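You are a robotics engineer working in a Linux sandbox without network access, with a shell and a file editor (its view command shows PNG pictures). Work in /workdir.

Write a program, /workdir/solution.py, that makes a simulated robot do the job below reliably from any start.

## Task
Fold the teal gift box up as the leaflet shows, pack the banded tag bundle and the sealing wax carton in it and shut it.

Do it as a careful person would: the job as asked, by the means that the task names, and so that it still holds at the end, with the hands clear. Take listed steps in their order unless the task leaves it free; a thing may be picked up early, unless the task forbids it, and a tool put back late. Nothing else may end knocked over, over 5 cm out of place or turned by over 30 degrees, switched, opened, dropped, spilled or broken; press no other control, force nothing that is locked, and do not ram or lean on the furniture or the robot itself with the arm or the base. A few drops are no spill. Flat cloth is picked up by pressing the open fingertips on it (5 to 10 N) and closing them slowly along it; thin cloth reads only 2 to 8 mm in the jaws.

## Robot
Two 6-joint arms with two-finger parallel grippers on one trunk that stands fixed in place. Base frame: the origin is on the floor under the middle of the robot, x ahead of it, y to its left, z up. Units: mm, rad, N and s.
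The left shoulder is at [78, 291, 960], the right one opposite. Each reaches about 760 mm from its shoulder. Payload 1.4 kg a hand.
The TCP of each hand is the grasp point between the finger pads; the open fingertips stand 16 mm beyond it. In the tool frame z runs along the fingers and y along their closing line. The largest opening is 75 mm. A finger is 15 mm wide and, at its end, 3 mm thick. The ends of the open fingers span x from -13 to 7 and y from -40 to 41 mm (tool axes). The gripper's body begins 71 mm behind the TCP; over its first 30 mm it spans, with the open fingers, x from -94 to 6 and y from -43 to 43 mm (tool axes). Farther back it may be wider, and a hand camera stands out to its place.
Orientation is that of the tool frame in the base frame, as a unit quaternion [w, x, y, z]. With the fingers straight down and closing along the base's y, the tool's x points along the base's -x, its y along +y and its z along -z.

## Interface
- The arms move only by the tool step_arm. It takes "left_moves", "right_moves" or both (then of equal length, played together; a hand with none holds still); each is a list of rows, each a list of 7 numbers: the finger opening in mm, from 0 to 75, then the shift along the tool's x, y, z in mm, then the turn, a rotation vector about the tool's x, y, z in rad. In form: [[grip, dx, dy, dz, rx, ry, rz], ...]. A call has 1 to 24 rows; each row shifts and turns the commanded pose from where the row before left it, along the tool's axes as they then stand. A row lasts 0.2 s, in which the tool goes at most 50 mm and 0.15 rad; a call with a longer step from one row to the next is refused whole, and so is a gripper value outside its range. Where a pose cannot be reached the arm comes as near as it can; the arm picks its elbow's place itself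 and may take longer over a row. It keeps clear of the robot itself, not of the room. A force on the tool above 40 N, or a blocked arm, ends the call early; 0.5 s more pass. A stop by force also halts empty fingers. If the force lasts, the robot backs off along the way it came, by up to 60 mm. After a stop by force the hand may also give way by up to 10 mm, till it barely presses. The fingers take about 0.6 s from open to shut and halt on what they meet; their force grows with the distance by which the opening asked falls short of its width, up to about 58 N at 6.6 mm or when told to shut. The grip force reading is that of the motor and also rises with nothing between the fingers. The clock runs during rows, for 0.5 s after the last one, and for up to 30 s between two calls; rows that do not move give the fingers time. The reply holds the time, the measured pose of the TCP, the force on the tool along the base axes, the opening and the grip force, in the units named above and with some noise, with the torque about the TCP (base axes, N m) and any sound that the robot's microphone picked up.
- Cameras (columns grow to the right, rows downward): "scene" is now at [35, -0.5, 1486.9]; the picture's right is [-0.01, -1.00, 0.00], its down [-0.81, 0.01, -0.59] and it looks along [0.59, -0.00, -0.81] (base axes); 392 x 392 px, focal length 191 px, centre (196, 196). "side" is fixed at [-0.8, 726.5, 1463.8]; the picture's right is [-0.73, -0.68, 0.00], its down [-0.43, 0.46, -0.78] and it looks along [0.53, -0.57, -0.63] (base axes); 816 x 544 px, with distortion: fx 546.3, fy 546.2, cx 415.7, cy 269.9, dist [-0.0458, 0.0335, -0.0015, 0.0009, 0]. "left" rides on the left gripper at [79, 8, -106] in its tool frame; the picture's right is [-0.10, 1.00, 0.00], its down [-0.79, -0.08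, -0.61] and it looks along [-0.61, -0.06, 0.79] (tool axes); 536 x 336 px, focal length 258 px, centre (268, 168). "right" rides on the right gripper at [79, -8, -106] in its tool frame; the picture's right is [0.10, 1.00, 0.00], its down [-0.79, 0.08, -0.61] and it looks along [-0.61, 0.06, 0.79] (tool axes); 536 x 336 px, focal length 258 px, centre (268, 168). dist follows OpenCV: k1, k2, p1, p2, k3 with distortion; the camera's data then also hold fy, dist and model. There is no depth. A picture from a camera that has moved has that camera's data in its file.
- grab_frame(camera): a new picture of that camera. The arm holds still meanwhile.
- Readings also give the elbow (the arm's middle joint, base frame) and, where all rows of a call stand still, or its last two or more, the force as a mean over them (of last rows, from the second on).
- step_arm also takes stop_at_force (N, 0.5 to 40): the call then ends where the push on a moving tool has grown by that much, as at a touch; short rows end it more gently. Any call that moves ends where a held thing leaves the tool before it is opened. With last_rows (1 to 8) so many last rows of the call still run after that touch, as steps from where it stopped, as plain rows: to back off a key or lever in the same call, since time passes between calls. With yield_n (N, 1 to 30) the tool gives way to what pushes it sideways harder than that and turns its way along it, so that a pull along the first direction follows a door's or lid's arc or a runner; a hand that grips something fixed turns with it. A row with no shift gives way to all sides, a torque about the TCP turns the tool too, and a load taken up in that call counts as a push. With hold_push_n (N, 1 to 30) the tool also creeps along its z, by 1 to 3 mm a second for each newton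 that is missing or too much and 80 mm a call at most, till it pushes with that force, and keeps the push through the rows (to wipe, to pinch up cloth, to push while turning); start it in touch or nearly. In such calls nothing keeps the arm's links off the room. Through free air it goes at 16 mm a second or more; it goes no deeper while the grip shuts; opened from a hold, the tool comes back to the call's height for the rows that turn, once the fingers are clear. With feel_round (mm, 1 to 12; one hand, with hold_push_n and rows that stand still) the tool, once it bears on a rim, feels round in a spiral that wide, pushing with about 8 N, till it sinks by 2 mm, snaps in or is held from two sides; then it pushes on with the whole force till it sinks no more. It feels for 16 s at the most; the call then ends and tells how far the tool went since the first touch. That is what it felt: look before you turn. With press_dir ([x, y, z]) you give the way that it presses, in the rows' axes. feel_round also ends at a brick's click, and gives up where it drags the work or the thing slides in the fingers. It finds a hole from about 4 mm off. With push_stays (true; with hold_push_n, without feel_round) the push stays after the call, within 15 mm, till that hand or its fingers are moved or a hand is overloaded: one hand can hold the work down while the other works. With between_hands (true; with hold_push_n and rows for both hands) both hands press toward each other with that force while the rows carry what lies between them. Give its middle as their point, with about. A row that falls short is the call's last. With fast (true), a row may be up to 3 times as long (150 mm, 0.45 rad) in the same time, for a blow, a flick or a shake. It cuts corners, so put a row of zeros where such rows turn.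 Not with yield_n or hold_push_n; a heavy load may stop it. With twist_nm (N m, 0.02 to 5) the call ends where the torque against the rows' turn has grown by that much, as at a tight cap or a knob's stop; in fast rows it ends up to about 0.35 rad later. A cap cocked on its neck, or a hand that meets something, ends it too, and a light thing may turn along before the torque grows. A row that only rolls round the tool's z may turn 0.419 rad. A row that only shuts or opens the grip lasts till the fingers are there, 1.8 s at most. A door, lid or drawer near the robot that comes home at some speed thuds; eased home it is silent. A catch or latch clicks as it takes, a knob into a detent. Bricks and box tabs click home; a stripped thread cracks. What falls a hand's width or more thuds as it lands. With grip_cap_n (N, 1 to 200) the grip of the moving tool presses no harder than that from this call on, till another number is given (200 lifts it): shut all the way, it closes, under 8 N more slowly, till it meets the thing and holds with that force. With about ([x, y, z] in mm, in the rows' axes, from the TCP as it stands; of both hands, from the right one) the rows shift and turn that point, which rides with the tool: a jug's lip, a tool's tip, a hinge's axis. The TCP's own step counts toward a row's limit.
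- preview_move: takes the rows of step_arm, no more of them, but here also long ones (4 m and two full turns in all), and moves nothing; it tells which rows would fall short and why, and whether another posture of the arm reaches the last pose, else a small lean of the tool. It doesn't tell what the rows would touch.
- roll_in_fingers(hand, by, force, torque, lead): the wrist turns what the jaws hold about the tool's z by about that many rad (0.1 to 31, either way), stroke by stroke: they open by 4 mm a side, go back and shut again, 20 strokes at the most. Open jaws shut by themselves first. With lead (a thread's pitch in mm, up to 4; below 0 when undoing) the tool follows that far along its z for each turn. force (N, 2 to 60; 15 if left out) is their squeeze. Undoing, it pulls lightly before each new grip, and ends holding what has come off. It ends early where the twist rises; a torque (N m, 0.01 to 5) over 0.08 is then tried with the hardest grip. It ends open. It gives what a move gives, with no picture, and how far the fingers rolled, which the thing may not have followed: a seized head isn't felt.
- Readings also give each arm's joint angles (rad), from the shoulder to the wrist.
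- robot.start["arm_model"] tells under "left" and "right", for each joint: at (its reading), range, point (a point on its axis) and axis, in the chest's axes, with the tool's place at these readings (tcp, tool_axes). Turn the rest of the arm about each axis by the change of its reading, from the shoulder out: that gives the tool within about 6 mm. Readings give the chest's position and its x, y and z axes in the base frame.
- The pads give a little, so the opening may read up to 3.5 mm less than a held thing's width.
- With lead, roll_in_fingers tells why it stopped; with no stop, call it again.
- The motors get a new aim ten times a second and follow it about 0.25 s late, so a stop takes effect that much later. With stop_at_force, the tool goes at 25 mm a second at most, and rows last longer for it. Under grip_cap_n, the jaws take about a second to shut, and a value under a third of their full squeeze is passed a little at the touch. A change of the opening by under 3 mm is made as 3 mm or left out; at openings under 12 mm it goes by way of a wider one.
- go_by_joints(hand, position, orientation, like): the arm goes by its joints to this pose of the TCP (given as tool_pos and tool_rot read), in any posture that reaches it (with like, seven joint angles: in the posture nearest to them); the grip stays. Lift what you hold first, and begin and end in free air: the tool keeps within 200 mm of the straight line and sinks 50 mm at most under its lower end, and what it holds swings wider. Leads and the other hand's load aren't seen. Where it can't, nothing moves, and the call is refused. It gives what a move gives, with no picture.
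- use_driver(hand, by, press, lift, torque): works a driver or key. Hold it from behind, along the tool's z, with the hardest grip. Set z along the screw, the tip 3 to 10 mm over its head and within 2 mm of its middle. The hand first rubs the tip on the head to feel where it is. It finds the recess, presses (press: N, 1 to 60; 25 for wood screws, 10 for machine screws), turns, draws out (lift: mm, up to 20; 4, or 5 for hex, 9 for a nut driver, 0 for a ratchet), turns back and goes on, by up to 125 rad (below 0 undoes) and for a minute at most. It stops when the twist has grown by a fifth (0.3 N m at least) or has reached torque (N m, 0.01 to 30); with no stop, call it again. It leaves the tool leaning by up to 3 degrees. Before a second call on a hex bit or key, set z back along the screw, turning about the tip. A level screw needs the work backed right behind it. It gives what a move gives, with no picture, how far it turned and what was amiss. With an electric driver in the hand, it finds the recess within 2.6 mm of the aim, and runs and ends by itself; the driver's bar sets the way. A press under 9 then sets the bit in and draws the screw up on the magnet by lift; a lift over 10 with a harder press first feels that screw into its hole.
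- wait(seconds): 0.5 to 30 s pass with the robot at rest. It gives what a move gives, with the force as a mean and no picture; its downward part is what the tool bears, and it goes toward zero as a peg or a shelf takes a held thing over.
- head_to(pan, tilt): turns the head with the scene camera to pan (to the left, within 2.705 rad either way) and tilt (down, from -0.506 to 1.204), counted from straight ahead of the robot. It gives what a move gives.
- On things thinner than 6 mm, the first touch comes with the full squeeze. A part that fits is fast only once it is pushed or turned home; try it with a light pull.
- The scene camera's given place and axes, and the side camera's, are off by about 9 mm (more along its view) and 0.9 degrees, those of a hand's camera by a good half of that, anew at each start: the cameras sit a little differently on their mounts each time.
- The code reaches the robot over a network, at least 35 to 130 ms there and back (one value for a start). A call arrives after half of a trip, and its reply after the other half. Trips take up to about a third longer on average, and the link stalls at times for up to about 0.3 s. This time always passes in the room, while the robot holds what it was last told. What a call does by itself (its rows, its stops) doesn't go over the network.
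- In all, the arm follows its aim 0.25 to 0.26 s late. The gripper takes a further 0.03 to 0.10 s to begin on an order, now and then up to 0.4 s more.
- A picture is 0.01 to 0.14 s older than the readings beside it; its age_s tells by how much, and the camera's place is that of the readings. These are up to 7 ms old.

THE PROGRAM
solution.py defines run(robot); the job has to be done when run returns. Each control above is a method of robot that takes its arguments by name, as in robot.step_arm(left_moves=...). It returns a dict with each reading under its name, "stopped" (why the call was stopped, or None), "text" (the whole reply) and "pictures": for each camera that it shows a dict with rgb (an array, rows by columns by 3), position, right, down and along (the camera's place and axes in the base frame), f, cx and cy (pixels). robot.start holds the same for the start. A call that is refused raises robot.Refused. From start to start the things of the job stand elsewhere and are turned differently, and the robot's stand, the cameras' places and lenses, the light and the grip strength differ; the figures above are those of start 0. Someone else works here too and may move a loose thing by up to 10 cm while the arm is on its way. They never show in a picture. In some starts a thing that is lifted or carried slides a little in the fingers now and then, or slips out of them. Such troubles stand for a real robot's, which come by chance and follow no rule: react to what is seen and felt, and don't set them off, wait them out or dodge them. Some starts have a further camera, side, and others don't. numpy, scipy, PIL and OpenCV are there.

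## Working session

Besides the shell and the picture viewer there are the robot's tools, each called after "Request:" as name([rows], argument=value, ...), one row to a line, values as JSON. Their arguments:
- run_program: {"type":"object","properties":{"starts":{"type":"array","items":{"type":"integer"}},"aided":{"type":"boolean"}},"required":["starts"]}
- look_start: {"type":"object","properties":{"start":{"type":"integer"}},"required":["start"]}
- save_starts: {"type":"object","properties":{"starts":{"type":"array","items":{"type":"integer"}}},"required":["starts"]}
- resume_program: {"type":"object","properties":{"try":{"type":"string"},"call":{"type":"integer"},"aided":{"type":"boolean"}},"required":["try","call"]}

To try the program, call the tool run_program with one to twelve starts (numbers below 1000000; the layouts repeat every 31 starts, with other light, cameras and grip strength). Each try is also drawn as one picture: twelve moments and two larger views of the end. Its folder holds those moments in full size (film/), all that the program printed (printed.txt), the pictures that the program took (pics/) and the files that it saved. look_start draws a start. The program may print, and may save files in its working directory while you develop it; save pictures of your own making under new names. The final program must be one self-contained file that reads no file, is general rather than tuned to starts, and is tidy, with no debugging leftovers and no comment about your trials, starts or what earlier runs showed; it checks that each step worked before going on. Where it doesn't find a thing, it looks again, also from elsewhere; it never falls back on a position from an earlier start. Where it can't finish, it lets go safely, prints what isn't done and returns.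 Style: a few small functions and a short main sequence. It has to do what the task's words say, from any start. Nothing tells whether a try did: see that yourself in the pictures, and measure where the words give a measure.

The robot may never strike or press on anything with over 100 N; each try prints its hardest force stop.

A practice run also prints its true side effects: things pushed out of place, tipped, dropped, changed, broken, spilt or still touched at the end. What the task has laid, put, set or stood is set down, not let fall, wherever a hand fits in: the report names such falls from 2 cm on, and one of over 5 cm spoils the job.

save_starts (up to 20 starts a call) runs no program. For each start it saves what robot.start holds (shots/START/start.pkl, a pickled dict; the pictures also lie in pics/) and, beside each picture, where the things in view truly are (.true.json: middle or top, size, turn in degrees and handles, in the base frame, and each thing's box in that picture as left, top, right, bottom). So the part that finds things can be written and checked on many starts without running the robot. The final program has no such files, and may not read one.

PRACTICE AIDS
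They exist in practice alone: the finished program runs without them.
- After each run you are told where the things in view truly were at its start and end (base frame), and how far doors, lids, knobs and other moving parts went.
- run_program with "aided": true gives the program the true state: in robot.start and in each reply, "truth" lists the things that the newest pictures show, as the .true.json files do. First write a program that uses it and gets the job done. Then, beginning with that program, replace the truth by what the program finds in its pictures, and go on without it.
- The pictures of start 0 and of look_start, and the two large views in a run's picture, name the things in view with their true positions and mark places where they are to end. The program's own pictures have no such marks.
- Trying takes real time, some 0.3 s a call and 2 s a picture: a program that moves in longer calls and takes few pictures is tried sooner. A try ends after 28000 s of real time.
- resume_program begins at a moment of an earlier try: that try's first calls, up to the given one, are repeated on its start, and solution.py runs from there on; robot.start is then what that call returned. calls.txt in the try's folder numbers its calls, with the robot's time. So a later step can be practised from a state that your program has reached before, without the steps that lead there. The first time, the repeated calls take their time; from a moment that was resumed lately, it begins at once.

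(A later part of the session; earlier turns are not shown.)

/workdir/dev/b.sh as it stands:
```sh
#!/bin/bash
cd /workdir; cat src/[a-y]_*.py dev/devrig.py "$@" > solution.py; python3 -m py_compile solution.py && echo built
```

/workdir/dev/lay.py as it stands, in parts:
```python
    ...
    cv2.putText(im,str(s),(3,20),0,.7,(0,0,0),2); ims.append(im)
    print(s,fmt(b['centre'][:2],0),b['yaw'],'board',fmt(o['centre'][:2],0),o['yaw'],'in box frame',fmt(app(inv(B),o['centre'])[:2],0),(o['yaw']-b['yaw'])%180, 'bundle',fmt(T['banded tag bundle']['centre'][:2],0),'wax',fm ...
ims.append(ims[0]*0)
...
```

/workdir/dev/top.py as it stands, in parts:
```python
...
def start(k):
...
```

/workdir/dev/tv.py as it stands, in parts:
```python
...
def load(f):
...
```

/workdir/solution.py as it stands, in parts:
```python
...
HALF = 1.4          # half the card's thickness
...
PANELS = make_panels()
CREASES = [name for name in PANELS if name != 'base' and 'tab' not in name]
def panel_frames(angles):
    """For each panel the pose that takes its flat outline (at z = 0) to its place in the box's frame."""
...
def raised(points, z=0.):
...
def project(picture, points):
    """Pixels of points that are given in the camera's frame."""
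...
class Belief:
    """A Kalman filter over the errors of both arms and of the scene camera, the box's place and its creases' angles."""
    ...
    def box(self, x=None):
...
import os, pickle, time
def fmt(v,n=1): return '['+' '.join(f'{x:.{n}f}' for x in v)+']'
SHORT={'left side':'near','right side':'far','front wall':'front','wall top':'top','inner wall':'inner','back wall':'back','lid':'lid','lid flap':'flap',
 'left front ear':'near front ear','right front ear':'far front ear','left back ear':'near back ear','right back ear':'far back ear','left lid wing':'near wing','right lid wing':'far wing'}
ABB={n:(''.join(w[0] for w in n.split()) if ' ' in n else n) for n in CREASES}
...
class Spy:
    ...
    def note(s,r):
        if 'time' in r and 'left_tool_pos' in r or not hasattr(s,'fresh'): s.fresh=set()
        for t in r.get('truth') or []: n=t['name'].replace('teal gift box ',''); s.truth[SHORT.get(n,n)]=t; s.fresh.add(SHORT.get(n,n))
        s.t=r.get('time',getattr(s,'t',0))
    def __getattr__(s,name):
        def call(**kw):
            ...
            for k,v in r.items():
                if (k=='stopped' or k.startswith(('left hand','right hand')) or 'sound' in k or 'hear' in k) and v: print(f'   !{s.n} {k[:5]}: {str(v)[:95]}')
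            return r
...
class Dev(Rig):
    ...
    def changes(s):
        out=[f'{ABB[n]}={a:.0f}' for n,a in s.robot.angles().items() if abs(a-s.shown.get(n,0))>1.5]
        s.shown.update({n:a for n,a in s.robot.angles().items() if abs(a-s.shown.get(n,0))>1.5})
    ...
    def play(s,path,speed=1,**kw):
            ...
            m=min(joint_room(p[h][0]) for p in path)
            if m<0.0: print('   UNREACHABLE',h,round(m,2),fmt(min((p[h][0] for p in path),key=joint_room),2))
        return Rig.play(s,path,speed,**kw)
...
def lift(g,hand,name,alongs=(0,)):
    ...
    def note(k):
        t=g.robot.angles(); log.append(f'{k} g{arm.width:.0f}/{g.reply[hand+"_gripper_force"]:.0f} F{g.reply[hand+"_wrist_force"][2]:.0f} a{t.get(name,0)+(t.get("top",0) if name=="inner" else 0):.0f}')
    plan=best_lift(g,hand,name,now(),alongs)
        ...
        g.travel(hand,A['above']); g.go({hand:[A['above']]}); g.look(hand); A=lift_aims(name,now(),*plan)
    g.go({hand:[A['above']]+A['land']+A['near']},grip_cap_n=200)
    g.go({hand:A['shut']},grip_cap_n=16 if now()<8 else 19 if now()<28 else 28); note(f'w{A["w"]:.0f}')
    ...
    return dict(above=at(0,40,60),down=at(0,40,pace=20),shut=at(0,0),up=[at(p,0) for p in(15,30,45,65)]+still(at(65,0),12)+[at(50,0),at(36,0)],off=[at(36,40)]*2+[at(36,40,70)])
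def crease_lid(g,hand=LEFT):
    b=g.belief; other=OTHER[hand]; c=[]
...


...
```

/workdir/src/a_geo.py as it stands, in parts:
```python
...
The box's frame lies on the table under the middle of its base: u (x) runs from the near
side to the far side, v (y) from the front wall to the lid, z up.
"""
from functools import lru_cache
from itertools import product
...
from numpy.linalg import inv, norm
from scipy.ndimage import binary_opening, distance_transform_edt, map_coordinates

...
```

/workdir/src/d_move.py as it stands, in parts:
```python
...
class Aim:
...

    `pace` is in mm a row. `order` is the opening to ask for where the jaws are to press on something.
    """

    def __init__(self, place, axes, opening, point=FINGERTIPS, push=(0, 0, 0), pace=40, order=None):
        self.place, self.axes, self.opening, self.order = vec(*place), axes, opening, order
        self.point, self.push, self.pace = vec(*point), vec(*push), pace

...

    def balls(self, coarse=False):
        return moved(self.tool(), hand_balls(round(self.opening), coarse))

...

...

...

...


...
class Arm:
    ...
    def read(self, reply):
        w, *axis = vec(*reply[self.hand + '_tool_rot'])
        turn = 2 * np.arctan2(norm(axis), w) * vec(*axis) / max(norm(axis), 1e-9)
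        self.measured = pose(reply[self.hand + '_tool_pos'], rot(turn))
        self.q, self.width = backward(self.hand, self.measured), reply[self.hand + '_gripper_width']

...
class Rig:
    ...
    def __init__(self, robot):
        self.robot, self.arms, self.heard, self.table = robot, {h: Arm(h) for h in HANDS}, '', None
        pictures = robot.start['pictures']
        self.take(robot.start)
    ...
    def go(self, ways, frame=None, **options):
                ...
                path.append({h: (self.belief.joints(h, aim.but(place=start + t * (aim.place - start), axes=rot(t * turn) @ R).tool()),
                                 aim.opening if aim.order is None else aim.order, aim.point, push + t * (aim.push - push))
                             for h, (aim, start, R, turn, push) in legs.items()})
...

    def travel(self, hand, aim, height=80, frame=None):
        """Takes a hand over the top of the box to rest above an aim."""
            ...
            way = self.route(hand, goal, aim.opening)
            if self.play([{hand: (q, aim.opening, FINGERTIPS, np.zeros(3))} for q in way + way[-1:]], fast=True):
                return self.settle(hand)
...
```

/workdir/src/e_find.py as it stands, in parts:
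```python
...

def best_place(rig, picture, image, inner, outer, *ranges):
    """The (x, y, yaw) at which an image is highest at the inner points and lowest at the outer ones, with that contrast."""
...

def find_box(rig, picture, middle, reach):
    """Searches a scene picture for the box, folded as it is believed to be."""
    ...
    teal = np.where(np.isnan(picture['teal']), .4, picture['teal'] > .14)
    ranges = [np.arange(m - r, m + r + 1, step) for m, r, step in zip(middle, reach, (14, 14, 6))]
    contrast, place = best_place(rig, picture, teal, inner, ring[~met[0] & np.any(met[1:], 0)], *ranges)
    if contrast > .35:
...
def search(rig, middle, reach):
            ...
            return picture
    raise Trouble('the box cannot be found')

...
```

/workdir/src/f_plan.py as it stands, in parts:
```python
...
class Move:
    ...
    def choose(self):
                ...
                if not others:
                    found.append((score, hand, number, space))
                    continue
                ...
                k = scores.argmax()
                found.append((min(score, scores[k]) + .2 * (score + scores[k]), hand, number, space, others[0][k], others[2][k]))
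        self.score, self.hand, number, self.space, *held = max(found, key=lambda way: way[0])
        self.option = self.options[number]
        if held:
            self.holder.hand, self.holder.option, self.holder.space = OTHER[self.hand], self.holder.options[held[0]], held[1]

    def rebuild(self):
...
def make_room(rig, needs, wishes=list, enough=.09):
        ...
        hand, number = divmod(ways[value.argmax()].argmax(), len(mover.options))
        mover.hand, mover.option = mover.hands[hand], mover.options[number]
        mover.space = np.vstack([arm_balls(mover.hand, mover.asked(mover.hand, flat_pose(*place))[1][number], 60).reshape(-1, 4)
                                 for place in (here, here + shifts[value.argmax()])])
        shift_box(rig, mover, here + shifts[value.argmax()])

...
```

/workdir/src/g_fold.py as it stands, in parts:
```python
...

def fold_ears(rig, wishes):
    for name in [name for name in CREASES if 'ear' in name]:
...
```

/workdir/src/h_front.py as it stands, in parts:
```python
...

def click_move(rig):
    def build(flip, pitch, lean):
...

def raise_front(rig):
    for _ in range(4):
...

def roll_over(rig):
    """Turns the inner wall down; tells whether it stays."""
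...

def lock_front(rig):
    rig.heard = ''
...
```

View /workdir/v/a.png

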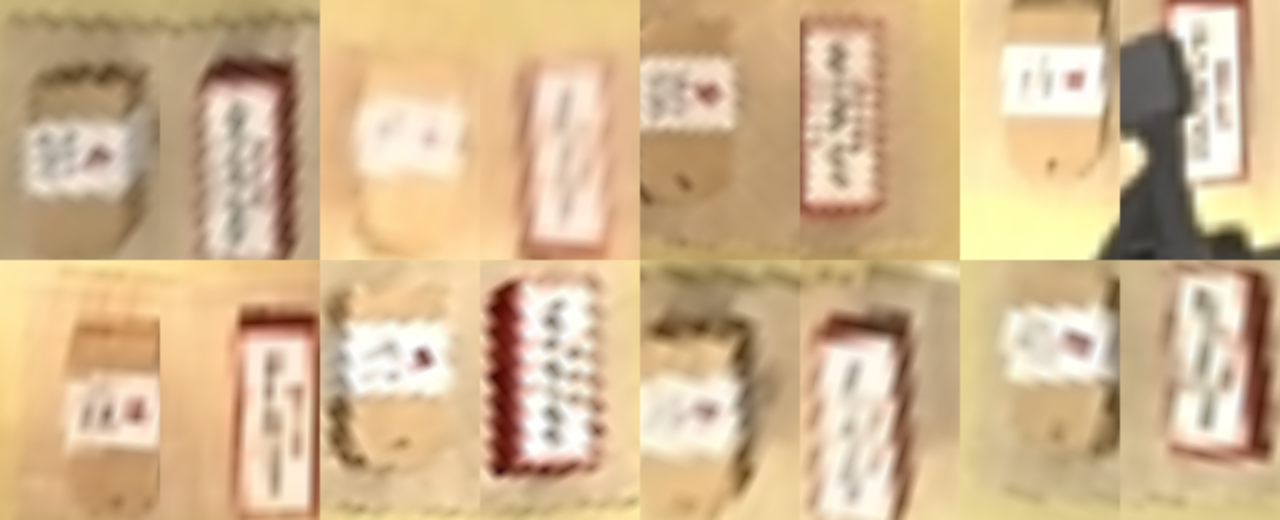

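```bash
cd /workdir; python3 - <<'E'
s=open('src/e_find.py').read()
a=s.index('def best_place('); b=s.index('def find_box(')
s=s[:a]+'''def best_place(rig, picture, image, inner, outers, *ranges):
    """The (x, y, yaw) at which an image is higher at the inner points than at any group of outer ones, with that contrast."""
    shifts, best = raised(list(product(*ranges[:2])), TABLE), (-np.inf, None)
    for yaw in ranges[2]:
        inside, *outside = (seen_at(rig, picture, image, shifts[:, None] + apply(flat_pose(0, 0, yaw, 0), points), 0).mean(1)
                            for points in (inner, *outers))
        scores = inside - (np.mean(outside, 0) + np.max(outside, 0)) / 2
        if scores.max() > best[0]:
            best = (scores.max(), vec(*shifts[scores.argmax(), :2], yaw))
    return best


def around(middle, reach, steps):
    return [m + np.arange(-(r // step), r // step + 1) * step for m, r, step in zip(middle, reach, steps)]


'''+s[b:]
s=s.replace('''    ranges = [np.arange(m - r, m + r + 1, step) for m, r, step in zip(middle, reach, (14, 14, 6))]
    contrast, place = best_place(rig, picture, teal, inner, ring[~met[0] & np.any(met[1:], 0)], *ranges)''','''    contrast, place = best_place(rig, picture, teal, inner, [ring[~met[0] & np.any(met[1:], 0)]], *around(middle, reach, (14, 14, 6)))''')
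open('src/e_find.py','w').write(s)
s=open('src/a_geo.py').read()
s=s.replace("from scipy.ndimage import binary_opening, distance_transform_edt, map_coordinates","from scipy.ndimage import binary_opening, distance_transform_edt, gaussian_filter, map_coordinates, maximum_filter")
open('src/a_geo.py','w').write(s)
E
cat > src/i_pack.py <<'E'


# ---------------------------------------------------------------- packing

BOARD, THICK = 6, 16


class Item:
    """A thing to pack, known by the white paper on its top. `paper` is that paper's length and width; a band runs down the sides."""

    def __init__(self, name, width, paper, banded):
        self.name, self.width, self.paper, self.banded = name, width, vec(*paper), banded
        self.place, self.slot = None, None

    def pattern(self, rim, floor, side):
        """Points just inside the paper's outline, and just outside each of its edges. `side` tells which flank is in view."""
        inner, outers = [], []
        for axis, sign in product((0, 1), (-1, 1)):
            z = floor + (0 if self.banded and (axis, sign) == (1, side) else THICK)
            for points, beyond in ((inner, -rim), (outers, rim)):
                edge = np.outer(np.linspace(-.8, .8, 7), self.paper / 2)
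                edge[:, axis] = sign * (self.paper[axis] / 2 + beyond)
                points.append(raised(edge, z))
        return np.vstack(inner + [raised([(0, 0)] * 4, floor + THICK)]), outers

    def locate(self, rig, picture, middle, reach, floor=BOARD):
        """The best place near `middle` in a picture, with its contrast."""
        r, _, b = cv2.split(cv2.GaussianBlur(picture['rgb'].astype(np.float32), (0, 0), .6))
        pale = np.where(np.isnan(picture['teal']), .75, np.where(picture['teal'] > .08, .55, np.clip(b / (r + 3), .5, 1)))
        eye = rig.belief.camera(picture)[:3, 3]
        for rim, steps in ((6, (4, 4, 10)), (5 if picture['name'] == 'scene' else 2.5, (1, 1, 2))):
            towards = apply(inv(flat_pose(*middle)), eye)
            side = np.sign(towards[1]) * (rim < 5 and abs(towards[1]) > 24)
            contrast, middle = best_place(rig, picture, pale, *self.pattern(rim, floor, side), *around(middle, reach, steps))
            reach = (7, 7, 12)
        return contrast, middle


def find_items(rig, items):
    """Looks for the items in a scene picture, trying the palest spots on the table outside the box."""
    for pan, tilt in ((None, None), (-.3, .9), (0, 1.)):
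        rig.park(*HANDS)
        if pan is not None:
            rig.take(rig.robot.head_to(pan=pan, tilt=tilt))
        picture = rig.picture('scene')
        if spot_items(rig, picture, items):
            return
    raise Trouble(' or '.join(f'the {item.name}' for item in items) + ' cannot be found')


def spot_items(rig, picture, items):
    cells = np.stack(np.meshgrid(np.arange(220, 880, 4), np.arange(-480, 250, 4), TABLE + BOARD + THICK), -1)[:, :, 0]
    r, _, b = (seen_at(rig, picture, image, cells, 0) for image in cv2.split(picture['rgb'].astype(np.float32)))
    pale = np.where(seen_at(rig, picture, picture['teal'], cells) < .08, np.clip(b / (r + 3), .5, 1), .6)
    blobs = gaussian_filter(pale, 3) - gaussian_filter(pale, 8)
    in_box = abs(apply(inv(rig.belief.box()), cells)[..., :2]).max(-1) < 85
    peaks = (blobs == maximum_filter(blobs, 9)) & (blobs > .015) & (rig.table.inside(cells) > 0) & ~in_box
    spots = cells[peaks][np.argsort(-blobs[peaks])[:10]]
    for item in items:
        found = [item.locate(rig, picture, (x, y, 0), (28 if item.paper[0] > 50 else 12,) * 2 + (90,)) for x, y, _ in spots]
        contrast, item.place = max(found, key=lambda one: one[0], default=(0, None))
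        if contrast < .08:
            return False
        spots = spots[norm(spots[:, :2] - item.place[:2], axis=1) > 50]
    return True


SLOTS = [(37, 4, 90), (-37, 4, 90), (0, 38, 0), (0, -30, 0)]     # pairs of places side by side in the box


def grasp(item, flip, skew, tilt, pitch, width):
    """The aim that takes an item across its width, in the frame of the floor under its middle."""
    height = 3 + 7.5 * abs(sin(pitch)) + 33 * abs(sin(tilt))
    return Aim((0, 0, height), hand_axes(90 + 180 * flip + skew, tilt, 90 + skew, pitch), width)


def pick_aims(rig, item, **grip):
    aim = grasp(item, width=75 if grip['skew'] else item.width + 24, **grip).seen_from(inv(rig.belief.box()) @ flat_pose(*item.place, TABLE + BOARD))
    shut = aim.but(opening=item.width, order=0)
    return dict(above=[aim.shifted(0, 0, 62)], down=[aim.shifted(0, 0, 24), aim.but(pace=10), aim], grip=[shut],
                lift=[shut.shifted(0, 0, 12).but(pace=8), shut.shifted(0, 0, 64).but(pace=25)], free=[aim, aim, aim.shifted(0, 0, 62)])


def put_aims(item, slot, turn, **grip):
    u, v, heading = SLOTS[slot]
    aim = grasp(item, width=item.width, **{**grip, 'flip': 0, 'skew': 0}).seen_from(flat_pose(u, v, heading + turn, 2 * HALF))
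    held, loose = aim.but(order=0), aim.but(opening=item.width + 13)
    return dict(above=[held.shifted(0, 0, 67)], down=[held.shifted(0, 0, 12).but(pace=18), held.but(pace=5), held.but(push=(0, 0, -2))],
                free=[loose, loose, loose.shifted(0, 0, 20).but(pace=12), loose.shifted(0, 0, 75)])


def put_move(rig, item, slots, tilts=(0,), pitches=range(-40, 41, 10)):
    return Move(rig, (RIGHT,), lambda **option: put_aims(item, **option), ('base',), slot=(slots, 0), turn=((0, 180), 0), tilt=(tilts, 0), pitch=(pitches, 0))


def plan_transfer(rig, item, slots):
    """The moves that pick an item up and put it down with one and the same grip, and their lower score."""
    tilts, pitches = (0, -7, 7, -12, 12), range(-40, 41, 10)
    pick = Move(rig, (RIGHT,), lambda **grip: pick_aims(rig, item, **grip), flip=FLIPS, skew=((0, -15, 15, -28, 28), .002), tilt=(tilts, .004), pitch=(pitches, .0005))
    put = put_move(rig, item, slots, tilts, pitches)
    picks, puts = (move.scores(RIGHT, rig.belief.place[None]).reshape(-1, len(tilts) * len(pitches)) for move in (pick, put))
    both = np.minimum(picks.max(0), puts.max(0)) + .2 * (picks.max(0) + puts.max(0))
    grip = both.argmax()
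    for move, scores in ((pick, picks), (put, puts)):
        move.settle_on(RIGHT, scores[:, grip].argmax() * len(both) + grip)
    return pick, put, picks[:, grip].max()


def draw_nearer(rig, item):
    """Slides an item that is out of reach toward the arm under a light fingertip."""
    toward = np.r_[SHOULDER[RIGHT][:2] - item.place[:2], 0]
    toward /= norm(toward)
    heading, to_box = np.degrees(np.arctan2(-toward[1], -toward[0])), inv(rig.belief.box())

    def build(lean, roll):
        aim = Aim((*item.place[:2], TABLE + BOARD + THICK + 6 * sin(lean)), hand_axes(heading + 90 + roll, lean, heading), 0, push=(0, 0, -3), pace=8)
        end = aim.shifted(*70 * toward)
        stages = dict(above=[aim.eased(*(0, 0, 50) - 0 * toward + 30 * toward)], down=[aim.eased(0, 0, 8), aim], draw=[end.but(push=end.push + 1.5 * toward)],
                      free=[end.eased(0, 0, 5), end.eased(0, 0, 55)])
        return {stage: [one.seen_from(to_box) for one in aims] for stage, aims in stages.items()}
    move = Move(rig, (RIGHT,), build, lean=(range(20, 66, 5), .0005), roll=((-90, -60, 0, 60, 90), 0))
    move.choose()
    move.come()
    move.do('above', 'down', 'draw', 'free')


def holds(rig, item):
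    return -7 < rig.arms[RIGHT].width - item.width < 6


def pick_up(rig, item, pick):
    """Looks closely at the item and takes it; tells whether it is in the hand."""
    pick.come()
    pick.do('above', grip_cap_n=200)
    contrast, place = item.locate(rig, rig.picture(RIGHT), item.place, (24, 24, 30))
    if contrast < .1:
        return False
    item.place = place
    pick.rebuild()
    pick.do('above', 'down')
    pick.do('grip', grip_cap_n=11)
    if holds(rig, item) and pick.do('lift') and holds(rig, item):
        return True
    rig.go({RIGHT: [aim.but(pace=15) for aim in pick.aims['grip']]})
    pick.let_go()
    return False


def put_down(rig, item, put):
    """Carries the item into the box and sets it down; tells whether it is seen lying there."""
    put.rebuild()
    rig.travel(RIGHT, put.aims['above'][0], 70, gently=True)
    if not holds(rig, item):
        return False
    rig.belief.unsettle(3, 1.5)
    if not rig.look(RIGHT):
        rig.belief.unsettle(40, 12)
        rig.look('scene')
    put.do('above', 'down')
    put.let_go()
    sight(rig, RIGHT)
    u, v, heading = SLOTS[put.option['slot']]
    middle = (*apply(rig.belief.box(), (u, v, 0))[:2], heading + rig.belief.place[2])
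    return any(item.locate(rig, rig.picture(camera), middle, (24, 24, 30), 2 * HALF)[0] > .08 for camera in (RIGHT, 'scene'))


def pack(rig, wishes):
    items = [Item('sealing wax carton', 42, (88, 35), False), Item('banded tag bundle', 48, (36, 48), True)]
    slots = range(len(SLOTS))
    make_room(rig, [put_move(rig, items[0], (slot,), pitches=(-20, 0, 20)) for slot in (0, 1)], wishes, .03)
    for _ in range(8):
        find_items(rig, items)
        item = min(items, key=lambda one: norm(one.place[:2] - SHOULDER[RIGHT][:2]))
        pick, put, score = plan_transfer(rig, item, slots)
        if score < -.08:
            draw_nearer(rig, item)
        elif pick_up(rig, item, pick) and put_down(rig, item, put):
            items.remove(item)
            slots = (put.option['slot'] ^ 1,)
        if not items:
            return
    raise Trouble(' and '.join(f'the {item.name}' for item in items) + ' could not be put in')
E
cat > src/j_shut.py <<'E'


# ---------------------------------------------------------------- the lid

def lid_frames(rig, back, lid, **others):
    return panel_frames({**rig.belief.angles(), 'back': back, 'lid': lid, **others})


def slope(rig):
    """How far the lid is from lying flat on the box."""
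    return 180 - rig.belief.angles()['back'] - rig.belief.angles()['lid']


def crease_move(rig):
    """The jaws take the flap and swing the lid up while the back wall is held down."""
    def build(pitch, flip):
        at, angles = across((0, 0), 90, 0, pitch, flip), rig.belief.angles()

        def on_flap(lid, width, radius=14, order=None):
            _, v, z = apply(lid_frames(rig, 0, lid)['flap'], (0, 300.6 + radius, 0))
            return at(v, z, min(lid + angles['flap'] - 90, 55), width, pace=30, order=order)
        rest = angles['lid']
        swing = [on_flap(lid, 3, order=0) for lid in (15, 30, 45, 65) if lid > rest + 5]
        return dict(above=[on_flap(rest, 36, 75)], down=[on_flap(rest, 36)], grip=[on_flap(rest, 3, order=0)], swing=swing + still(swing[-1], 11),
                    free=[on_flap(50, 3, order=0), on_flap(32, 3, order=0), on_flap(32, 40), on_flap(32, 40), on_flap(30, 40, 75)])
    return Move(rig, (LEFT,), build, ('flap', 'lid'), {'swing': {'lid': 65}, 'free': {'lid': 28}}, pitch=PITCHES, flip=FLIPS)


def back_holder(rig):
    return press_move(rig, (RIGHT,), [(0, 114), (-30, 114), (30, 114)], 9, {'lid': 65})


def crease_lid(rig):
    for _ in range(3):
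        move = crease_move(rig)
        move.begin(back_holder(rig))
        move.do('above', 'down', grip_cap_n=200)
        move.do('grip', grip_cap_n=25)
        if 0 < rig.arms[LEFT].width + 3.5 < 12:
            move.do('swing', 'free') or move.let_go()
        else:
            rig.go({LEFT: move.aims['down'] * 2 + move.aims['above']})
        move.holder.let_go()
        expect_all(rig, {'back': 2, 'lid': 22}, 9)
        sight(rig, LEFT, 5, 2.5)
        if rig.belief.angles()['lid'] > 15:
            return
    raise Trouble("the lid's crease does not stay folded")


def on_lid(rig, axes, back, lid, reach, force=0, pace=15):
    """A shut fingertip on the lid's outer face, `reach` beyond its crease."""
    aim, _ = touching(lid_frames(rig, back, lid), 'lid', (0, 137.6 + reach), axes, drop=np.clip((65 - back - lid) * .6, 0, 22))
    return aim.but(push=force * vec(0, -sin(back + lid), cos(back + lid)), pace=pace)


def sweep_move(rig):
    """A finger slips under the lid and pushes it over near its crease, so that the back wall rises first."""
    def build(pitch, flip):
        def at(back, lid, reach, tilt, force, pace=15):
            return on_lid(rig, hand_axes(90 + 180 * flip, tilt, -90, pitch * (1 - 2 * flip)), back, lid, reach, force, pace)
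        back, lid = rig.belief.angles()['back'], rig.belief.angles()['lid']
        steps = [(12, 35, 130, 48, 0, 25), (28, 40, 110, 48, 1, 25), (42, 30, 50, 48, 2, 25), (55, 30, 16, 48, 3), (72, 32, 14, 48, 4), (90, 32, 14, 48, 5)]
        swing = [at(*step) for step in steps if step[0] > min(back + 5, 80)]
        first = at(back, lid, 140 if back < 20 else 25, 48, 0, 25)
        return dict(above=[first.eased(0, 40, 25)], near=[first.eased(0, 25, 0), first], swing=swing + still(swing[-1], 5),
                    enter=[at(90, 45, 28, 42, 4, 8), at(90, 56, 34, 35, 4.5, 6)], hold=[at(88, 60, 34, 28, 0, 6).but(push=(0, -.5, -5.5))],
                    down=[at(88, lid, 34, 28, 0, 6).but(push=(0, -1, -force)) for lid, force in ((72, 7), (80, 8), (83, 9), (90, 9))])
    folds = {'swing': {'back': 90, 'lid': 32}, **dict.fromkeys(('enter', 'hold'), {'back': 90, 'lid': 56}), 'down': {'back': 90, 'lid': 90}}
    return Move(rig, (LEFT,), build, ('back', 'lid', 'flap'), folds, pitch=(range(-45, 46, 15), .002), flip=FLIPS)


def backstop(rig):
    """Two open fingertips stand against the front wall."""
    def build(flip, lean, toward):
        aim, _ = touching(panel_frames(rig.belief.angles()), 'front', (0, -117), hand_axes(180 * flip, lean, 90 + toward), 66)
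        return dict(above=[aim.eased(0, -16, 50)], down=[aim.eased(0, -14, 0)], hold=[aim.shifted(0, -1, 0).but(pace=8)],
                    free=[aim.eased(0, -22, 4), aim.eased(0, -50, 70)])
    return Move(rig, (RIGHT,), build, FRONT, flip=FLIPS, lean=((45, 52), 0), toward=((0, -15, 15, -30, 30), .003))


def tuck_move(rig, start=None):
    """A shut fingertip bends the flap in and guides it down behind the front wall; then it presses the lid home."""
    def build(flip, pitch, toward):
        axes, rest, high = hand_axes(90 + 180 * flip, 52, 90 + toward, pitch), rig.belief.angles()['flap'], start or np.clip(slope(rig), 20, 45)

        def at(rise, flap):
            aim, back = touching(lid_frames(rig, 89, 91 - rise, flap=flap), 'flap', (0, 326.6), axes)
            hinge = vec(0, 86.6, 52.4) - aim.place
            return aim.but(push=hinge / norm(hinge) * 3 * max(flap - rest, 0) / 26, pace=8), back
        first, back = at(high, rest)
        down = [at(20, 105)[0], at(12, 101)[0]]
        home = Aim((0, -50, 58), axes, 0, push=(0, 0, -8), pace=8)
        return dict(above=[first.eased(*45 * back)], push=[first.eased(*10 * back), first] + [at(high - i, flap)[0] for i, flap in enumerate((85, 97, 106), 1)],
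                    down=down + [down[1].eased(0, -10, 2)], over=[down[1].eased(0, -25, 40)], home=[home.eased(0, 0, 30), *still(home, 6)],
                    free=[home.eased(), home.eased(0, -60, 75)])
    folds = {stage: {'back': 89, 'lid': lid} for stage, lid in (('above', 58), ('push', 60), ('down', 80), ('over', 85), ('home', 90), ('free', 90))}
    return Move(rig, (RIGHT,), build, ('lid', 'flap'), folds, flip=FLIPS, pitch=((0, -15, 15), .002), toward=((0, -15, 15, -30, 30), .002))


def lower_lid(rig):
    """Swings the lid over till it stands a little open under the left finger; gives that move."""
    sweep = sweep_move(rig)
    sweep.begin(backstop(rig))
    sweep.do('above', 'near', 'swing', 'enter', 'hold', brace=.7)
    sweep.holder.let_go()
    rig.belief.expect('back', 88, 4)
    rig.belief.expect('lid', 57, 10)
    return sweep


def tuck_in(rig, sweep):
    tuck = tuck_move(rig)
    tuck.choose()
    tuck.come()
    for _ in range(5):
        tuck.rebuild()
        tuck.do('above')
        rig.belief.unsettle(4, 2)
        if not (rig.look(RIGHT) or rig.look('scene')) or 22 < slope(rig) < 40:
            break
        hold = sweep.aims['hold'][-1]
        sweep.aims['hold'] = still(hold.but(push=hold.push - (0, 0, np.clip(.09 * (slope(rig) - 31), -1.5, 1.5))), 3)
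        sweep.do('hold')
        rig.belief.expect('lid', rig.belief.angles()['lid'] + .5 * (slope(rig) - 31), 8)
    tuck.rebuild()
    tuck.holder, sweep.landed = sweep, rig.off_aim(LEFT, sweep.aims['hold'][-1])
    tuck.do('above', 'push', brace=.5)
    more = tuck.insist('push', (0, 1, 0), 3, .5)
    down = [aim.but(push=aim.push + more * aim.push.any()) for aim in tuck.aims['down']]
    rig.go({LEFT: sweep.aims['down'][:3], RIGHT: down})
    sweep.aims['hold'] = sweep.aims['down'][3:]
    tuck.do('over', 'home', brace=.01)
    last = sweep.aims['hold'][-1]
    rig.go({LEFT: [last.eased(), last.eased(0, 50, 85)], RIGHT: tuck.aims['free']})


def shut(rig):
    crease_lid(rig)
    for _ in range(4):
        make_room(rig, [sweep_move(rig), backstop(rig), tuck_move(rig, 32)], enough=.02)
        tuck_in(rig, lower_lid(rig))
        rig.take(rig.robot.wait(seconds=2))
        expect_all(rig, {'near wing': 92, 'far wing': 92, 'flap': 90}, 4)
        rig.belief.expect('back', 85, 7)
        rig.belief.expect('lid', 78, 15)
        sight(rig, RIGHT, 5, 2.5)
        if slope(rig) < 8:
            return
        rig.belief.expect('flap', 68, 8)
        sight(rig, RIGHT)
    raise Trouble('the lid does not stay shut')
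E
cat > src/k_main.py <<'E'


# ---------------------------------------------------------------- the job

# Where each hand hovers to learn its own errors from the flat blank: u, v, height, roll.
VIEWS = {RIGHT: [(-40, -130, 110, 0), (30, -120, 70, 55), (-80, -90, 65, -55)],
         LEFT: [(-20, 60, 110, 0), (0, 210, 80, -50), (0, -60, 70, 50), (50, 20, 65, -65)]}


def view_move(rig, hand, u, v, height, roll):
    away = vec(u, v, 0) - apply(inv(rig.belief.box()), SHOULDER[hand]) * (1, 1, 0)
    heading = np.degrees(np.arctan2(away[1], away[0]))

    def build(lean, nearer):
        return dict(above=[Aim(vec(u, v, height) - nearer * away / norm(away), hand_axes(heading + 90 + roll, lean, heading), 75)])
    return Move(rig, (hand,), build, lean=(range(0, 46, 5), .001), nearer=((0, -40, 40, 80, 120), .0004))


def survey(rig):
    rig.table = Table(rig, search(rig, (450, 170, 5), (190, 210, 54)))
    for hand, views in VIEWS.items():
        for view in views:
            view_move(rig, hand, *view).begin()
        rig.park(hand)
    picture = rig.picture('scene')
    rig.table = Table(rig, picture if rig.look('scene', picture) else search(rig, rig.belief.place.copy(), (112, 112, 36)))


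def front_moves(rig):
    return [raise_move(rig), roll_move(rig), side_holder(rig)]


def lid_moves(rig):
    return [crease_move(rig), back_holder(rig), backstop(rig)]


def fold_sides(rig):
    first, second = sorted(SIDES.values(), key=lambda name: -fold_move(rig, name).fitness(rig.belief.place[None])[0])
    fold(rig, first)
    fold(rig, second, lambda: [fold_move(rig, 'top'), raise_move(rig)])


def fold_front(rig):
    fold(rig, 'top', lambda: front_moves(rig))
    make_room(rig, front_moves(rig), lambda: [ear_move(rig, name) for name in CREASES if 'ear' in name], .05)
    fold_ears(rig, lambda: front_moves(rig))
    make_room(rig, front_moves(rig))
    raise_front(rig)
    lock_front(rig)


def fold_lid(rig):
    names = ['far wing', 'near wing', 'flap']
    for i, name in enumerate(names):
        fold(rig, name, lambda: [fold_move(rig, later) for later in names[i + 1:]] + [back_holder(rig)])


def pack_box(rig):
    pack(rig, lambda: lid_moves(rig))


def shut_box(rig):
    make_room(rig, lid_moves(rig) + [tuck_move(rig, 32)], enough=.05)
    shut(rig)


def withdraw(rig):
    """Eases off, opens the jaws and takes both hands away."""
    for hand in HANDS:
        T = rig.tool(hand)
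        here = Aim(apply(T, FINGERTIPS), T[:3, :3], min(rig.arms[hand].width + 15, 75))
        rig.go({hand: [here, here]}, pose(), grip_cap_n=200)
        rig.rise(hand, 110)
    rig.park(*HANDS)


STEPS = [('find the blank', survey), ('fold up the sides', fold_sides), ('fold in the ears and lock the front wall', fold_front),
         ("fold up the lid's wings and flap", fold_lid), ('pack the tag bundle and the wax carton', pack_box), ('shut the box', shut_box)]


def run(robot):
    rig = Rig(robot)
    for done, (_, step) in enumerate(STEPS):
        try:
            step(rig)
        except (Trouble, robot.Refused) as trouble:
            print(f'Stopped: {trouble}. Not done:', '; '.join(name for name, _ in STEPS[done:]) + '.')
            break
    else:
        print('The box is folded, packed and shut.')
    with suppress(Trouble, robot.Refused):
        withdraw(rig)
E
python3 - <<'E'
s=open('/workdir/src/a_geo.py').read()
s=s.replace("from functools import lru_cache","from contextlib import suppress\nfrom functools import lru_cache")
open('/workdir/src/a_geo.py','w').write(s)
s=open('/workdir/src/i_pack.py').read()
s=s.replace("aim.eased(*(0, 0, 50) - 0 * toward + 30 * toward)","aim.eased(*30 * toward + (0, 0, 50))")
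open('/workdir/src/i_pack.py','w').write(s)
s=open('/workdir/src/d_move.py').read()
s=s.replace("def travel(self, hand, aim, height=80, frame=None):","def travel(self, hand, aim, height=80, frame=None, gently=False):")
s=s.replace("if self.play([{hand: (q, aim.opening, FINGERTIPS, np.zeros(3))} for q in way + way[-1:]], fast=True):","if self.play([{hand: (q, aim.order, FINGERTIPS, np.zeros(3))} for q in way + way[-1:]], fast=not gently):")
s=s.replace("self.place, self.axes, self.opening, self.order = vec(*place), axes, opening, order","self.place, self.axes, self.opening, self.grip = vec(*place), axes, opening, grip")
s=s.replace("pace=40, order=None):","pace=40, grip=None):").replace("`order` is the opening to ask for where","`grip` is the opening to ask for where")
s=s.replace("aim.opening if aim.order is None else aim.order, aim.point","aim.order(), aim.point").replace("(q, aim.order, FINGERTIPS","(q, aim.order(), FINGERTIPS")
s=s.replace("    def balls(self, coarse=False):","    def order(self):\n        return self.opening if self.grip is None else self.grip\n\n    def balls(self, coarse=False):")
open('/workdir/src/d_move.py','w').write(s)
import re
for f in ('f_plan','g_fold','h_front','i_pack','j_shut'):
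    s=open(f'/workdir/src/{f}.py').read()
    s=re.sub(r'\border\b','grip',s)
    if f=='f_plan':
        s=s.replace('''        grip = at(0 if upright else x, 25, tilt, 3, grip=0)
        return dict(above=[at(x, 75, tilt, 40)], down=[at(x, 25, tilt, 40, pace=25)], grip=[grip], hold=[grip.but(push=(0, 0, -force))],
                    free=[grip, *[at(x, 25, tilt, 40)] * 2, at(x, 75, tilt, 40)])''','''        shut, loose = at(0 if upright else x, 25, tilt, 3, grip=0), at(x, 25, tilt, 40, pace=25)
        return dict(above=[at(x, 75, tilt, 40)], down=[loose], grip=[shut], hold=[shut.but(push=(0, 0, -force))],
                    free=[shut, loose, loose, at(x, 75, tilt, 40)])''')
        s=s.replace('''        self.score, self.hand, number, self.space, *held = max(found, key=lambda way: way[0])
        self.option = self.options[number]
        if held:
            self.holder.hand, self.holder.option, self.holder.space = OTHER[self.hand], self.holder.options[held[0]], held[1]
''','''        self.score, hand, number, *held = max(found, key=lambda way: way[0])
        self.settle_on(hand, number)
        if held:
            self.holder.settle_on(OTHER[hand], held[0])

    def settle_on(self, hand, number):
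        self.hand, self.option = hand, self.options[number]
        self.space = arm_balls(hand, self.asked(hand, self.rig.belief.box())[1][number], 60).reshape(-1, 4)
''')
        s=s.replace("found.append((score, hand, number, space))","found.append((score, hand, number))").replace("hand, number, space, others[0][k], others[2][k]))","hand, number, others[0][k]))")
        s=s.replace('''        mover.hand, mover.option = mover.hands[hand], mover.options[number]
        mover.space = np.vstack([arm_balls(mover.hand, mover.asked(mover.hand, flat_pose(*place))[1][number], 60).reshape(-1, 4)
                                 for place in (here, here + shifts[value.argmax()])])
        shift_box''','''        mover.settle_on(mover.hands[hand], number)
        rig.park(OTHER[mover.hand])
        shift_box''')
    if f=='i_pack':
        s=s.replace('**grip','**hold').replace("grip['skew']","hold['skew']")
    open(f'/workdir/src/{f}.py','w').write(s)
E
cat > dev/devrig.py <<'E'

import os, pickle, time, traceback
def fmt(v,n=0): return '['+' '.join(f'{x:.{n}f}' for x in v)+']'
SHORT={'left side':'near','right side':'far','front wall':'front','wall top':'top','inner wall':'inner','back wall':'back','lid':'lid','lid flap':'flap',
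 'left front ear':'near front ear','right front ear':'far front ear','left back ear':'near back ear','right back ear':'far back ear','left lid wing':'near wing','right lid wing':'far wing'}
ABB={n:(''.join(w[0] for w in n.split()) if ' ' in n else n) for n in CREASES}
START=int(os.getcwd().split('start')[-1].split('_')[0]) if 'start' in os.getcwd() else -1
LINES=[]
def log(*a): LINES.append(' '.join(map(str,a))); open('log.txt','a').write(LINES[-1]+'\n')
def draw(belief,c,k=1):
    im=cv2.resize(c['rgb'][...,::-1],None,fx=k,fy=k,interpolation=cv2.INTER_CUBIC); T=inv(belief.camera(c))@belief.box()
    for n,F in panel_frames(belief.angles()).items():
        Q=apply(T@F,raised(PANELS[n][3]))
        for a,b in zip(Q,np.roll(Q,1,0)):
            if min(a[2],b[2])>10: cv2.line(im,*[tuple(int(v) for v in np.clip(((project(c,x)+.5)*k-.5)*16,-1e6,1e6)) for x in(a,b)],(0,0,255),1,cv2.LINE_AA,4)
    return im
class Spy:
    def __init__(s,robot): s.r=robot; s.n=0; s.truth={}; s.start=robot.start; s.Refused=robot.Refused; s.log=[]; s.fresh=set(); s.t=0; s.note(robot.start); s.shown={}
    def note(s,r):
        s.fresh=set()
        for t in r.get('truth') or []: n=t['name'].replace('teal gift box ',''); s.truth[SHORT.get(n,n)]=t; s.fresh.add(SHORT.get(n,n))
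        s.t=r.get('time',s.t)
    def __getattr__(s,name):
        def call(**kw):
            r=getattr(s.r,name)(**kw); s.n+=1; s.note(r)
            s.log.append((s.n,name,kw,{k:v for k,v in r.items() if k not in('pictures','text','truth')},s.angles()))
            for k,v in r.items():
                if (k in('stopped','heard') or k.startswith(('left hand','right hand'))) and v: log(f'   !{s.n} {k[:22]}: {str(v)[:80]}')
            return r
        return call
    def angles(s): return {n:t['now'] for n,t in s.truth.items() if 'now' in t}
    def place(s): t=s.truth['teal gift box']; return vec(*t['centre'][:2],t['yaw'])
    def changes(s):
        new={n:a for n,a in s.angles().items() if abs(a-s.shown.get(n,0))>1.5}; s.shown.update(new); out=[f'{ABB[n]}={a:.0f}' for n,a in new.items()]
        for n,t in s.truth.items():
            if 'centre' in t and 'now' not in t and 'yaw' in t and n not in CREASES:
                p=vec(*t['centre'],t['yaw'])
                if n not in s.shown: s.shown[n]=p
                elif (abs(p-s.shown[n])>(3,3,30 if 'box' in n else 3,1.5)).any(): s.shown[n]=p; out.append(n.split()[-1]+fmt(p[[0,1,3]] if 'box' in n else p))
        return ' '.join(out)
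def say(g,*a): log(g.robot.n,f'{g.robot.t:.0f}s',*a,g.robot.changes())
def wrap(owner,name):
    def deco(f):
        old=owner[name] if isinstance(owner,dict) else getattr(owner,name); new=lambda *a,**k: f(old,*a,**k)
        owner.__setitem__(name,new) if isinstance(owner,dict) else setattr(owner,name,new)
    return deco
def mark(g,name=''):
    d=dict(rig={k:v for k,v in vars(g).items() if k not in('robot','arms','belief','table')},n=g.robot.n,truth=g.robot.truth,arms={h:vars(a) for h,a in g.arms.items()},belief=vars(g.belief),table=g.table and vars(g.table))
    pickle.dump(d,open(f'state{g.robot.n}.pkl','wb')); say(g,'MARK',name)
def revive(robot,state):
    d=pickle.load(open(state,'rb')); g=Rig.__new__(Rig); g.__dict__.update(d['rig']); g.robot=robot; robot.n=d['n']; robot.truth={**d['truth'],**robot.truth}
    g.arms={h:Arm(h) for h in HANDS}; g.belief=Belief(d['belief']['mounts']); g.belief.__dict__.update(d['belief']); g.table=Table.__new__(Table); g.table.__dict__.update(d['table'])
    for h in HANDS: g.arms[h].__dict__.update(d['arms'][h])
    return g
FITS=[]
@wrap(Fit,'solve')
def _(old,s):
    r=old(s); FITS.append(s.agreement(r[0])); return r
@wrap(Rig,'look')
def _(old,g,camera,picture=None):
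    picture=picture or g.picture(camera); b=g.belief
    pickle.dump(dict(picture={k:v for k,v in picture.items() if k not in('teal','blue')},belief=vars(b),truth=g.robot.truth,fresh=g.robot.fresh),open(f'look{g.robot.n:03d}.pkl','wb'))
    tip=lambda: apply(inv(b.box())@g.tool(camera),FINGERTIPS) if camera in HANDS else b.place.copy()
    before=tip(); ok=old(g,camera,picture); t=g.robot.angles(); a=b.angles()
    wrong=' '.join(f'{ABB[n]}:{a[n]:.0f}/{t[n]:.0f}' for n in t if abs(a[n]-t[n])>4 and n in g.robot.fresh)
    e=b.place-g.robot.place() if 'teal gift box' in g.robot.fresh else np.zeros(3)
    say(g,f'look {camera[0]} {FITS[-1][0]:.0f}/{FITS[-1][1]}{"" if ok else " BAD"} d{fmt(tip()-before)}',('E'+fmt(e))*int((abs(e)>(5,5,2)).any()),wrong and 'W '+wrong,'|')
    cv2.imwrite(f'fit{g.robot.n:03d}.jpg',draw(b,picture)); return ok
@wrap(Move,'do')
def _(old,m,*stages,**kw):
    r=old(m,*stages,**kw); g=m.rig; h=m.hand
    if stages[-1] not in('above','free') or len(stages)>1:
        held=m.holder and hasattr(m.holder,'landed') and kw.get('brace')
        say(g,' ',h[0],'+'.join(stages),f'e{fmt(g.off_aim(h,m.aims[stages[-1]][-1]))} g{g.arms[h].width:.0f}/{g.reply[h+"_gripper_force"]:.0f}',
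            'h'+fmt(g.off_aim(m.holder.hand,m.holder.aims['hold'][-1])-m.holder.landed) if held else '')
    return r
@wrap(Move,'settle_on')
def _(old,m,hand,n):
    old(m,hand,n); log('  >',m.build.__qualname__.split('.')[0],hand[0],*[f'{k[:2]}{v}' for k,v in m.option.items()],f's{m.scores(hand,m.rig.belief.place[None])[0,n]:.2f} c{m.costs[n]:.2f} pair{getattr(m,"score",0):.2f}')
@wrap(globals(),'shift_box')
def _(old,g,mover,goal):
    say(g,'SHIFT',fmt(g.belief.place),'->',fmt(goal)); old(g,mover,goal)
@wrap(Item,'locate')
def _(old,s,g,picture,middle,reach,*a):
    r=old(s,g,picture,middle,reach,*a)
    if reach[2]<90:
        t=g.robot.truth.get(s.name); say(g,'locate',s.name.split()[-1],picture['name'][0],f'{r[0]:.2f}',fmt(r[1]),t and 'true'+fmt([*t['centre'],t['yaw']]))
        pickle.dump(dict(picture={k:v for k,v in picture.items() if k not in('teal','blue')},belief=vars(g.belief),truth=g.robot.truth,args=(s.name,middle,reach,*a)),open(f'item{g.robot.n:03d}.pkl','wb'))
    return r
@wrap(Rig,'play')
def _(old,g,path,**kw):
    for h in path[0]:
        m=min(joint_room(p[h][0]) for p in path)
        if m<-.005: log('   UNREACHABLE',h,round(m,2),fmt(min((p[h][0] for p in path),key=joint_room),2))
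    return old(g,path,**kw)
for _n in ('survey','fold','fold_ears','raise_front','roll_over','lock_front','pack','crease_lid','shut'):
    @wrap(globals(),_n)
    def _(old,g,*a,_n=_n,**k):
        log('==',_n,*[x for x in a if isinstance(x,str)]); r=old(g,*a,**k); mark(g,_n); return r
STATE=None
def plan(): return [survey,fold_sides,fold_front,fold_lid,pack_box,shut_box]
def run(robot):
    t=time.time(); robot=Spy(robot); g=revive(robot,STATE) if STATE else Rig(robot)
    try:
        for step in plan():
            try: step(g)
            except Trouble as e: say(g,'TROUBLE',e); print('TROUBLE',e); withdraw(g); break
        else: withdraw(g)
    except Exception: log(traceback.format_exc()); print(LINES[-1][-300:])
    finally: pickle.dump(robot.log,open('log.pkl','wb')); print('real',round(time.time()-t),'sim',round(robot.t))
E
cat > dev/fake.py <<'E'
"""A kinematic stand-in for the robot: checks that a script runs and stays in reach."""
import sys,pickle,os,json,glob
K=int(sys.argv[1]); os.makedirs(f'/tmp/fake_start{K}',exist_ok=True); os.chdir(f'/tmp/fake_start{K}'); open('log.txt','w')
src=open('/workdir/solution.py').read(); exec(compile(src,'/workdir/solution.py','exec'))
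from scipy.spatial.transform import Rotation
TV,PLACE0,THINGS=pickle.load(open('/workdir/v/tables.pkl','rb'))[K%31]
class Fake:
    class Refused(Exception): pass
    def __init__(s,start):
        s.start=dict(pickle.load(open(f'/workdir/shots/{start}/start.pkl','rb')))
        s.T={h:pose(s.start[h+'_tool_pos'],Rotation.from_quat(np.roll(s.start[h+'_tool_rot'],-1)).as_matrix()) for h in HANDS}; s.w={h:75 for h in HANDS}; s.t=0; s.cap=200; s.item=0
    def reply(s):
        r={'stopped':None,'time':s.t}
        for h in HANDS: r.update({h+'_tool_pos':s.T[h][:3,3],h+'_tool_rot':np.roll(Rotation.from_matrix(s.T[h][:3,:3]).as_quat(),1),h+'_gripper_width':s.w[h] or (45 if s.cap==11 else 5),h+'_wrist_force':[0,0,0],h+'_gripper_force':0})
        return r
    def step_arm(s,**kw):
        s.cap=kw.get('grip_cap_n',s.cap); json.dumps(kw)
        for h in HANDS:
            assert len(kw.get(h+'_moves',[]))<=24
            for row in kw.get(h+'_moves',[]):
                k=3 if kw.get('fast') else 1
                assert norm(row[1:4])<=50*k and norm(row[4:])<=.15*k and 0<=row[0]<=75,row
                s.T[h]=s.T[h]@nudge(vec(*row[1:])); s.w[h]=row[0]
        s.t+=.6+.2*max(len(kw.get(h+'_moves',[])) for h in HANDS)
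        G=gap(*[arm_balls(h,backward(h,s.T[h]),s.w[h]) for h in HANDS])
        if G<40: log('   GAP',round(G))
        return s.reply()
    def wait(s,seconds): s.t+=seconds; return s.reply()
    def head_to(s,**k): return s.reply()
    def grab_frame(s,camera): return {'pictures':s.start['pictures']}
Rig.look=lambda s,c,p=None: True
Rig.picture=lambda s,c: None
Rig.touched=lambda *a: None
Rig.off_aim=lambda *a: np.zeros(3)
def find_box(rig,*a): rig.belief.assume(60,PLACE0,(1,1,1)); rig.heard='click'; return True
Table.__init__=lambda s,*a: s.__dict__.update(TV)
def spot_items(rig,p,items):
    for i in items:
        if i.place is None: i.place=vec(*THINGS[i.name]['centre'][:2],THINGS[i.name]['yaw'])
    return True
Item.locate=lambda s,rig,p,m,*a: (1,vec(*m))
@wrap(globals(),'draw_nearer')
def _(old,g,item): old(g,item); d=SHOULDER[RIGHT][:2]-item.place[:2]; item.place[:2]+=60*d/norm(d); log('DRAWN')
@wrap(globals(),'click_move')
def _(old,g): g.heard='click'; return old(g)
@wrap(globals(),'shift_box')
def _(old,g,m,goal): old(g,m,goal); g.belief.place[:]=goal
@wrap(Belief,'expect')
def _(old,b,n,a,s): old(b,n,{('front',40):50,('lid',78):90,('back',85):88}.get((n,a),a+3*(a>80 and 'ear' in n)),s)
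f=Fake(K%31)
if STATE:
    d=pickle.load(open(STATE,'rb')); f.T={h:d['arms'][h]['command'] for h in HANDS}
run(f)
E
bash dev/b.sh; time python3 dev/fake.py 12; grep -v "^[0-9]* [0-9]*s   " /tmp/fake_start12/log.txt | cut -c1-150 | head -120
```

```text
built
real 32 sim 523
== survey
  > view_move r le5 ne40 s0.11 c0.02 pair0.10
  > view_move r le20 ne0 s0.09 c0.02 pair0.08
  > view_move r le5 ne0 s0.12 c0.01 pair0.10
  > view_move l le0 ne0 s0.14 c0.00 pair0.13
  > view_move l le0 ne0 s0.14 c0.00 pair0.13
  > view_move l le0 ne0 s0.14 c0.00 pair0.12
  > view_move l le0 ne0 s0.14 c0.00 pair0.12
22 35s MARK survey 
== fold far
  > fold_move l al0 pi0 fl1 le0 s0.13 c0.00 pair0.11
  > fold_move l al0 pi0 fl1 le0 s0.13 c0.00 pair0.13
  > fold_move l al0 pi0 fl1 le0 s0.13 c0.00 pair0.13
36 70s MARK fold 
== fold near
  > fold_move l al0 pi0 fl1 le8 s0.12 c0.02 pair0.10
  > fold_move l al0 pi0 fl1 le8 s0.12 c0.02 pair0.12
  > fold_move l al0 pi0 fl1 le0 s0.14 c0.00 pair0.14
48 103s MARK fold 
== fold top
  > fold_move l al0 pi10 fl1 le0 s0.11 c0.02 pair0.09
  > fold_move l al0 pi10 fl1 le0 s0.11 c0.02 pair0.11
  > fold_move l al-15 pi0 fl1 le0 s0.13 c0.01 pair0.13
62 137s MARK fold 
== fold_ears
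  > pinch_move l si-1 al0 pi0 fl1 s0.14 c0.00 pair0.00
62 137s SHIFT [441 180 9] -> [366 210 -21] 
  > ear_move r fl1 le0 pi-30 s0.06 c0.06 pair0.07
  > press_move l sp2 ro-60 le15 to-80 s0.12 c0.02 pair0.00
  > ear_move l fl1 le0 pi-15 s0.10 c0.03 pair0.10
  > press_move r sp5 ro0 le30 to40 s0.07 c0.04 pair0.00
  > pinch_move l si-1 al0 pi0 fl0 s0.14 c0.00 pair0.00
89 193s SHIFT [366 210 -21] -> [441 150 -21] 
  > ear_move r fl1 le0 pi-15 s0.09 c0.03 pair0.03
  > press_move l sp4 ro60 le0 to0 s0.13 c0.01 pair0.00
   GAP 29
   GAP 28
   GAP 34
  > ear_move l fl1 le0 pi0 s0.14 c0.00 pair0.10
  > press_move r sp6 ro0 le30 to40 s0.07 c0.04 pair0.00
  > ear_move l fl0 le-10 pi-30 s-0.53 c0.66 pair-0.73
  > press_move r sp1 ro60 le30 to40 s0.08 c0.03 pair0.00
   GAP -16
   GAP -33
   GAP 1
   GAP 2
   GAP -29
   GAP -28
126 273s MARK fold_ears 
== raise_front
  > front_move r al0 pi0 fl1 s0.12 c0.00 pair0.15
  > press_move l sp5 ro0 le0 to0 s0.12 c0.01 pair0.00
136 294s MARK raise_front 
== lock_front
== roll_over
  > front_move r al0 pi-20 fl0 s0.08 c0.04 pair-0.01
  > pinch_move l si-1 al20 pi30 fl0 s0.04 c0.10 pair0.00
   GAP 38
   GAP 38
   GAP 37
150 322s MARK roll_over 
  > click_move l fl1 pi0 le0 s0.14 c0.00 pair0.13
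154 331s MARK lock_front 
== fold far wing
  > pinch_move l si-1 al0 pi0 fl1 s0.14 c0.00 pair0.00
154 331s SHIFT [441 150 -21] -> [441 30 9] 
  > fold_move l al0 pi0 fl0 le0 s0.14 c0.00 pair0.13
  > fold_move l al0 pi0 fl0 le0 s0.14 c0.00 pair0.14
  > fold_move l al0 pi0 fl0 le0 s0.14 c0.00 pair0.14
175 378s MARK fold 
== fold near wing
  > fold_move l al0 pi0 fl1 le0 s0.14 c0.00 pair0.13
181 392s MARK fold 
== fold flap
  > fold_move l al0 pi0 fl0 le0 s0.14 c0.00 pair0.13
  > fold_move l al0 pi0 fl0 le0 s0.14 c0.00 pair0.14
  > fold_move l al0 pi0 fl0 le0 s0.14 c0.00 pair0.14
195 425s MARK fold 
== pack
  > plan_transfer r fl0 sk0 ti0 pi-10 s0.14 c0.01 pair0.00
  > put_move r sl1 tu0 ti0 pi-10 s0.13 c0.00 pair0.00
  > plan_transfer r fl0 sk0 ti0 pi-30 s0.12 c0.01 pair0.00
  > put_move r sl0 tu0 ti0 pi-30 s0.12 c0.00 pair0.00
214 460s MARK pack 
== shut
== crease_lid
  > crease_move l pi-30 fl0 s0.08 c0.06 pair-0.13
  > press_move r sp0 ro-60 le45 to40 s0.01 c0.10 pair0.00
223 478s MARK crease_lid 
  > sweep_move l pi0 fl0 s0.14 c0.00 pair0.17
  > backstop r fl0 le52 to0 s0.13 c0.00 pair0.00
  > tuck_move r fl0 pi0 to0 s0.13 c0.00 pair0.12
239 515s MARK shut 
real	0m32.871s
user	0m28.895s
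sys	0m4.021s
```

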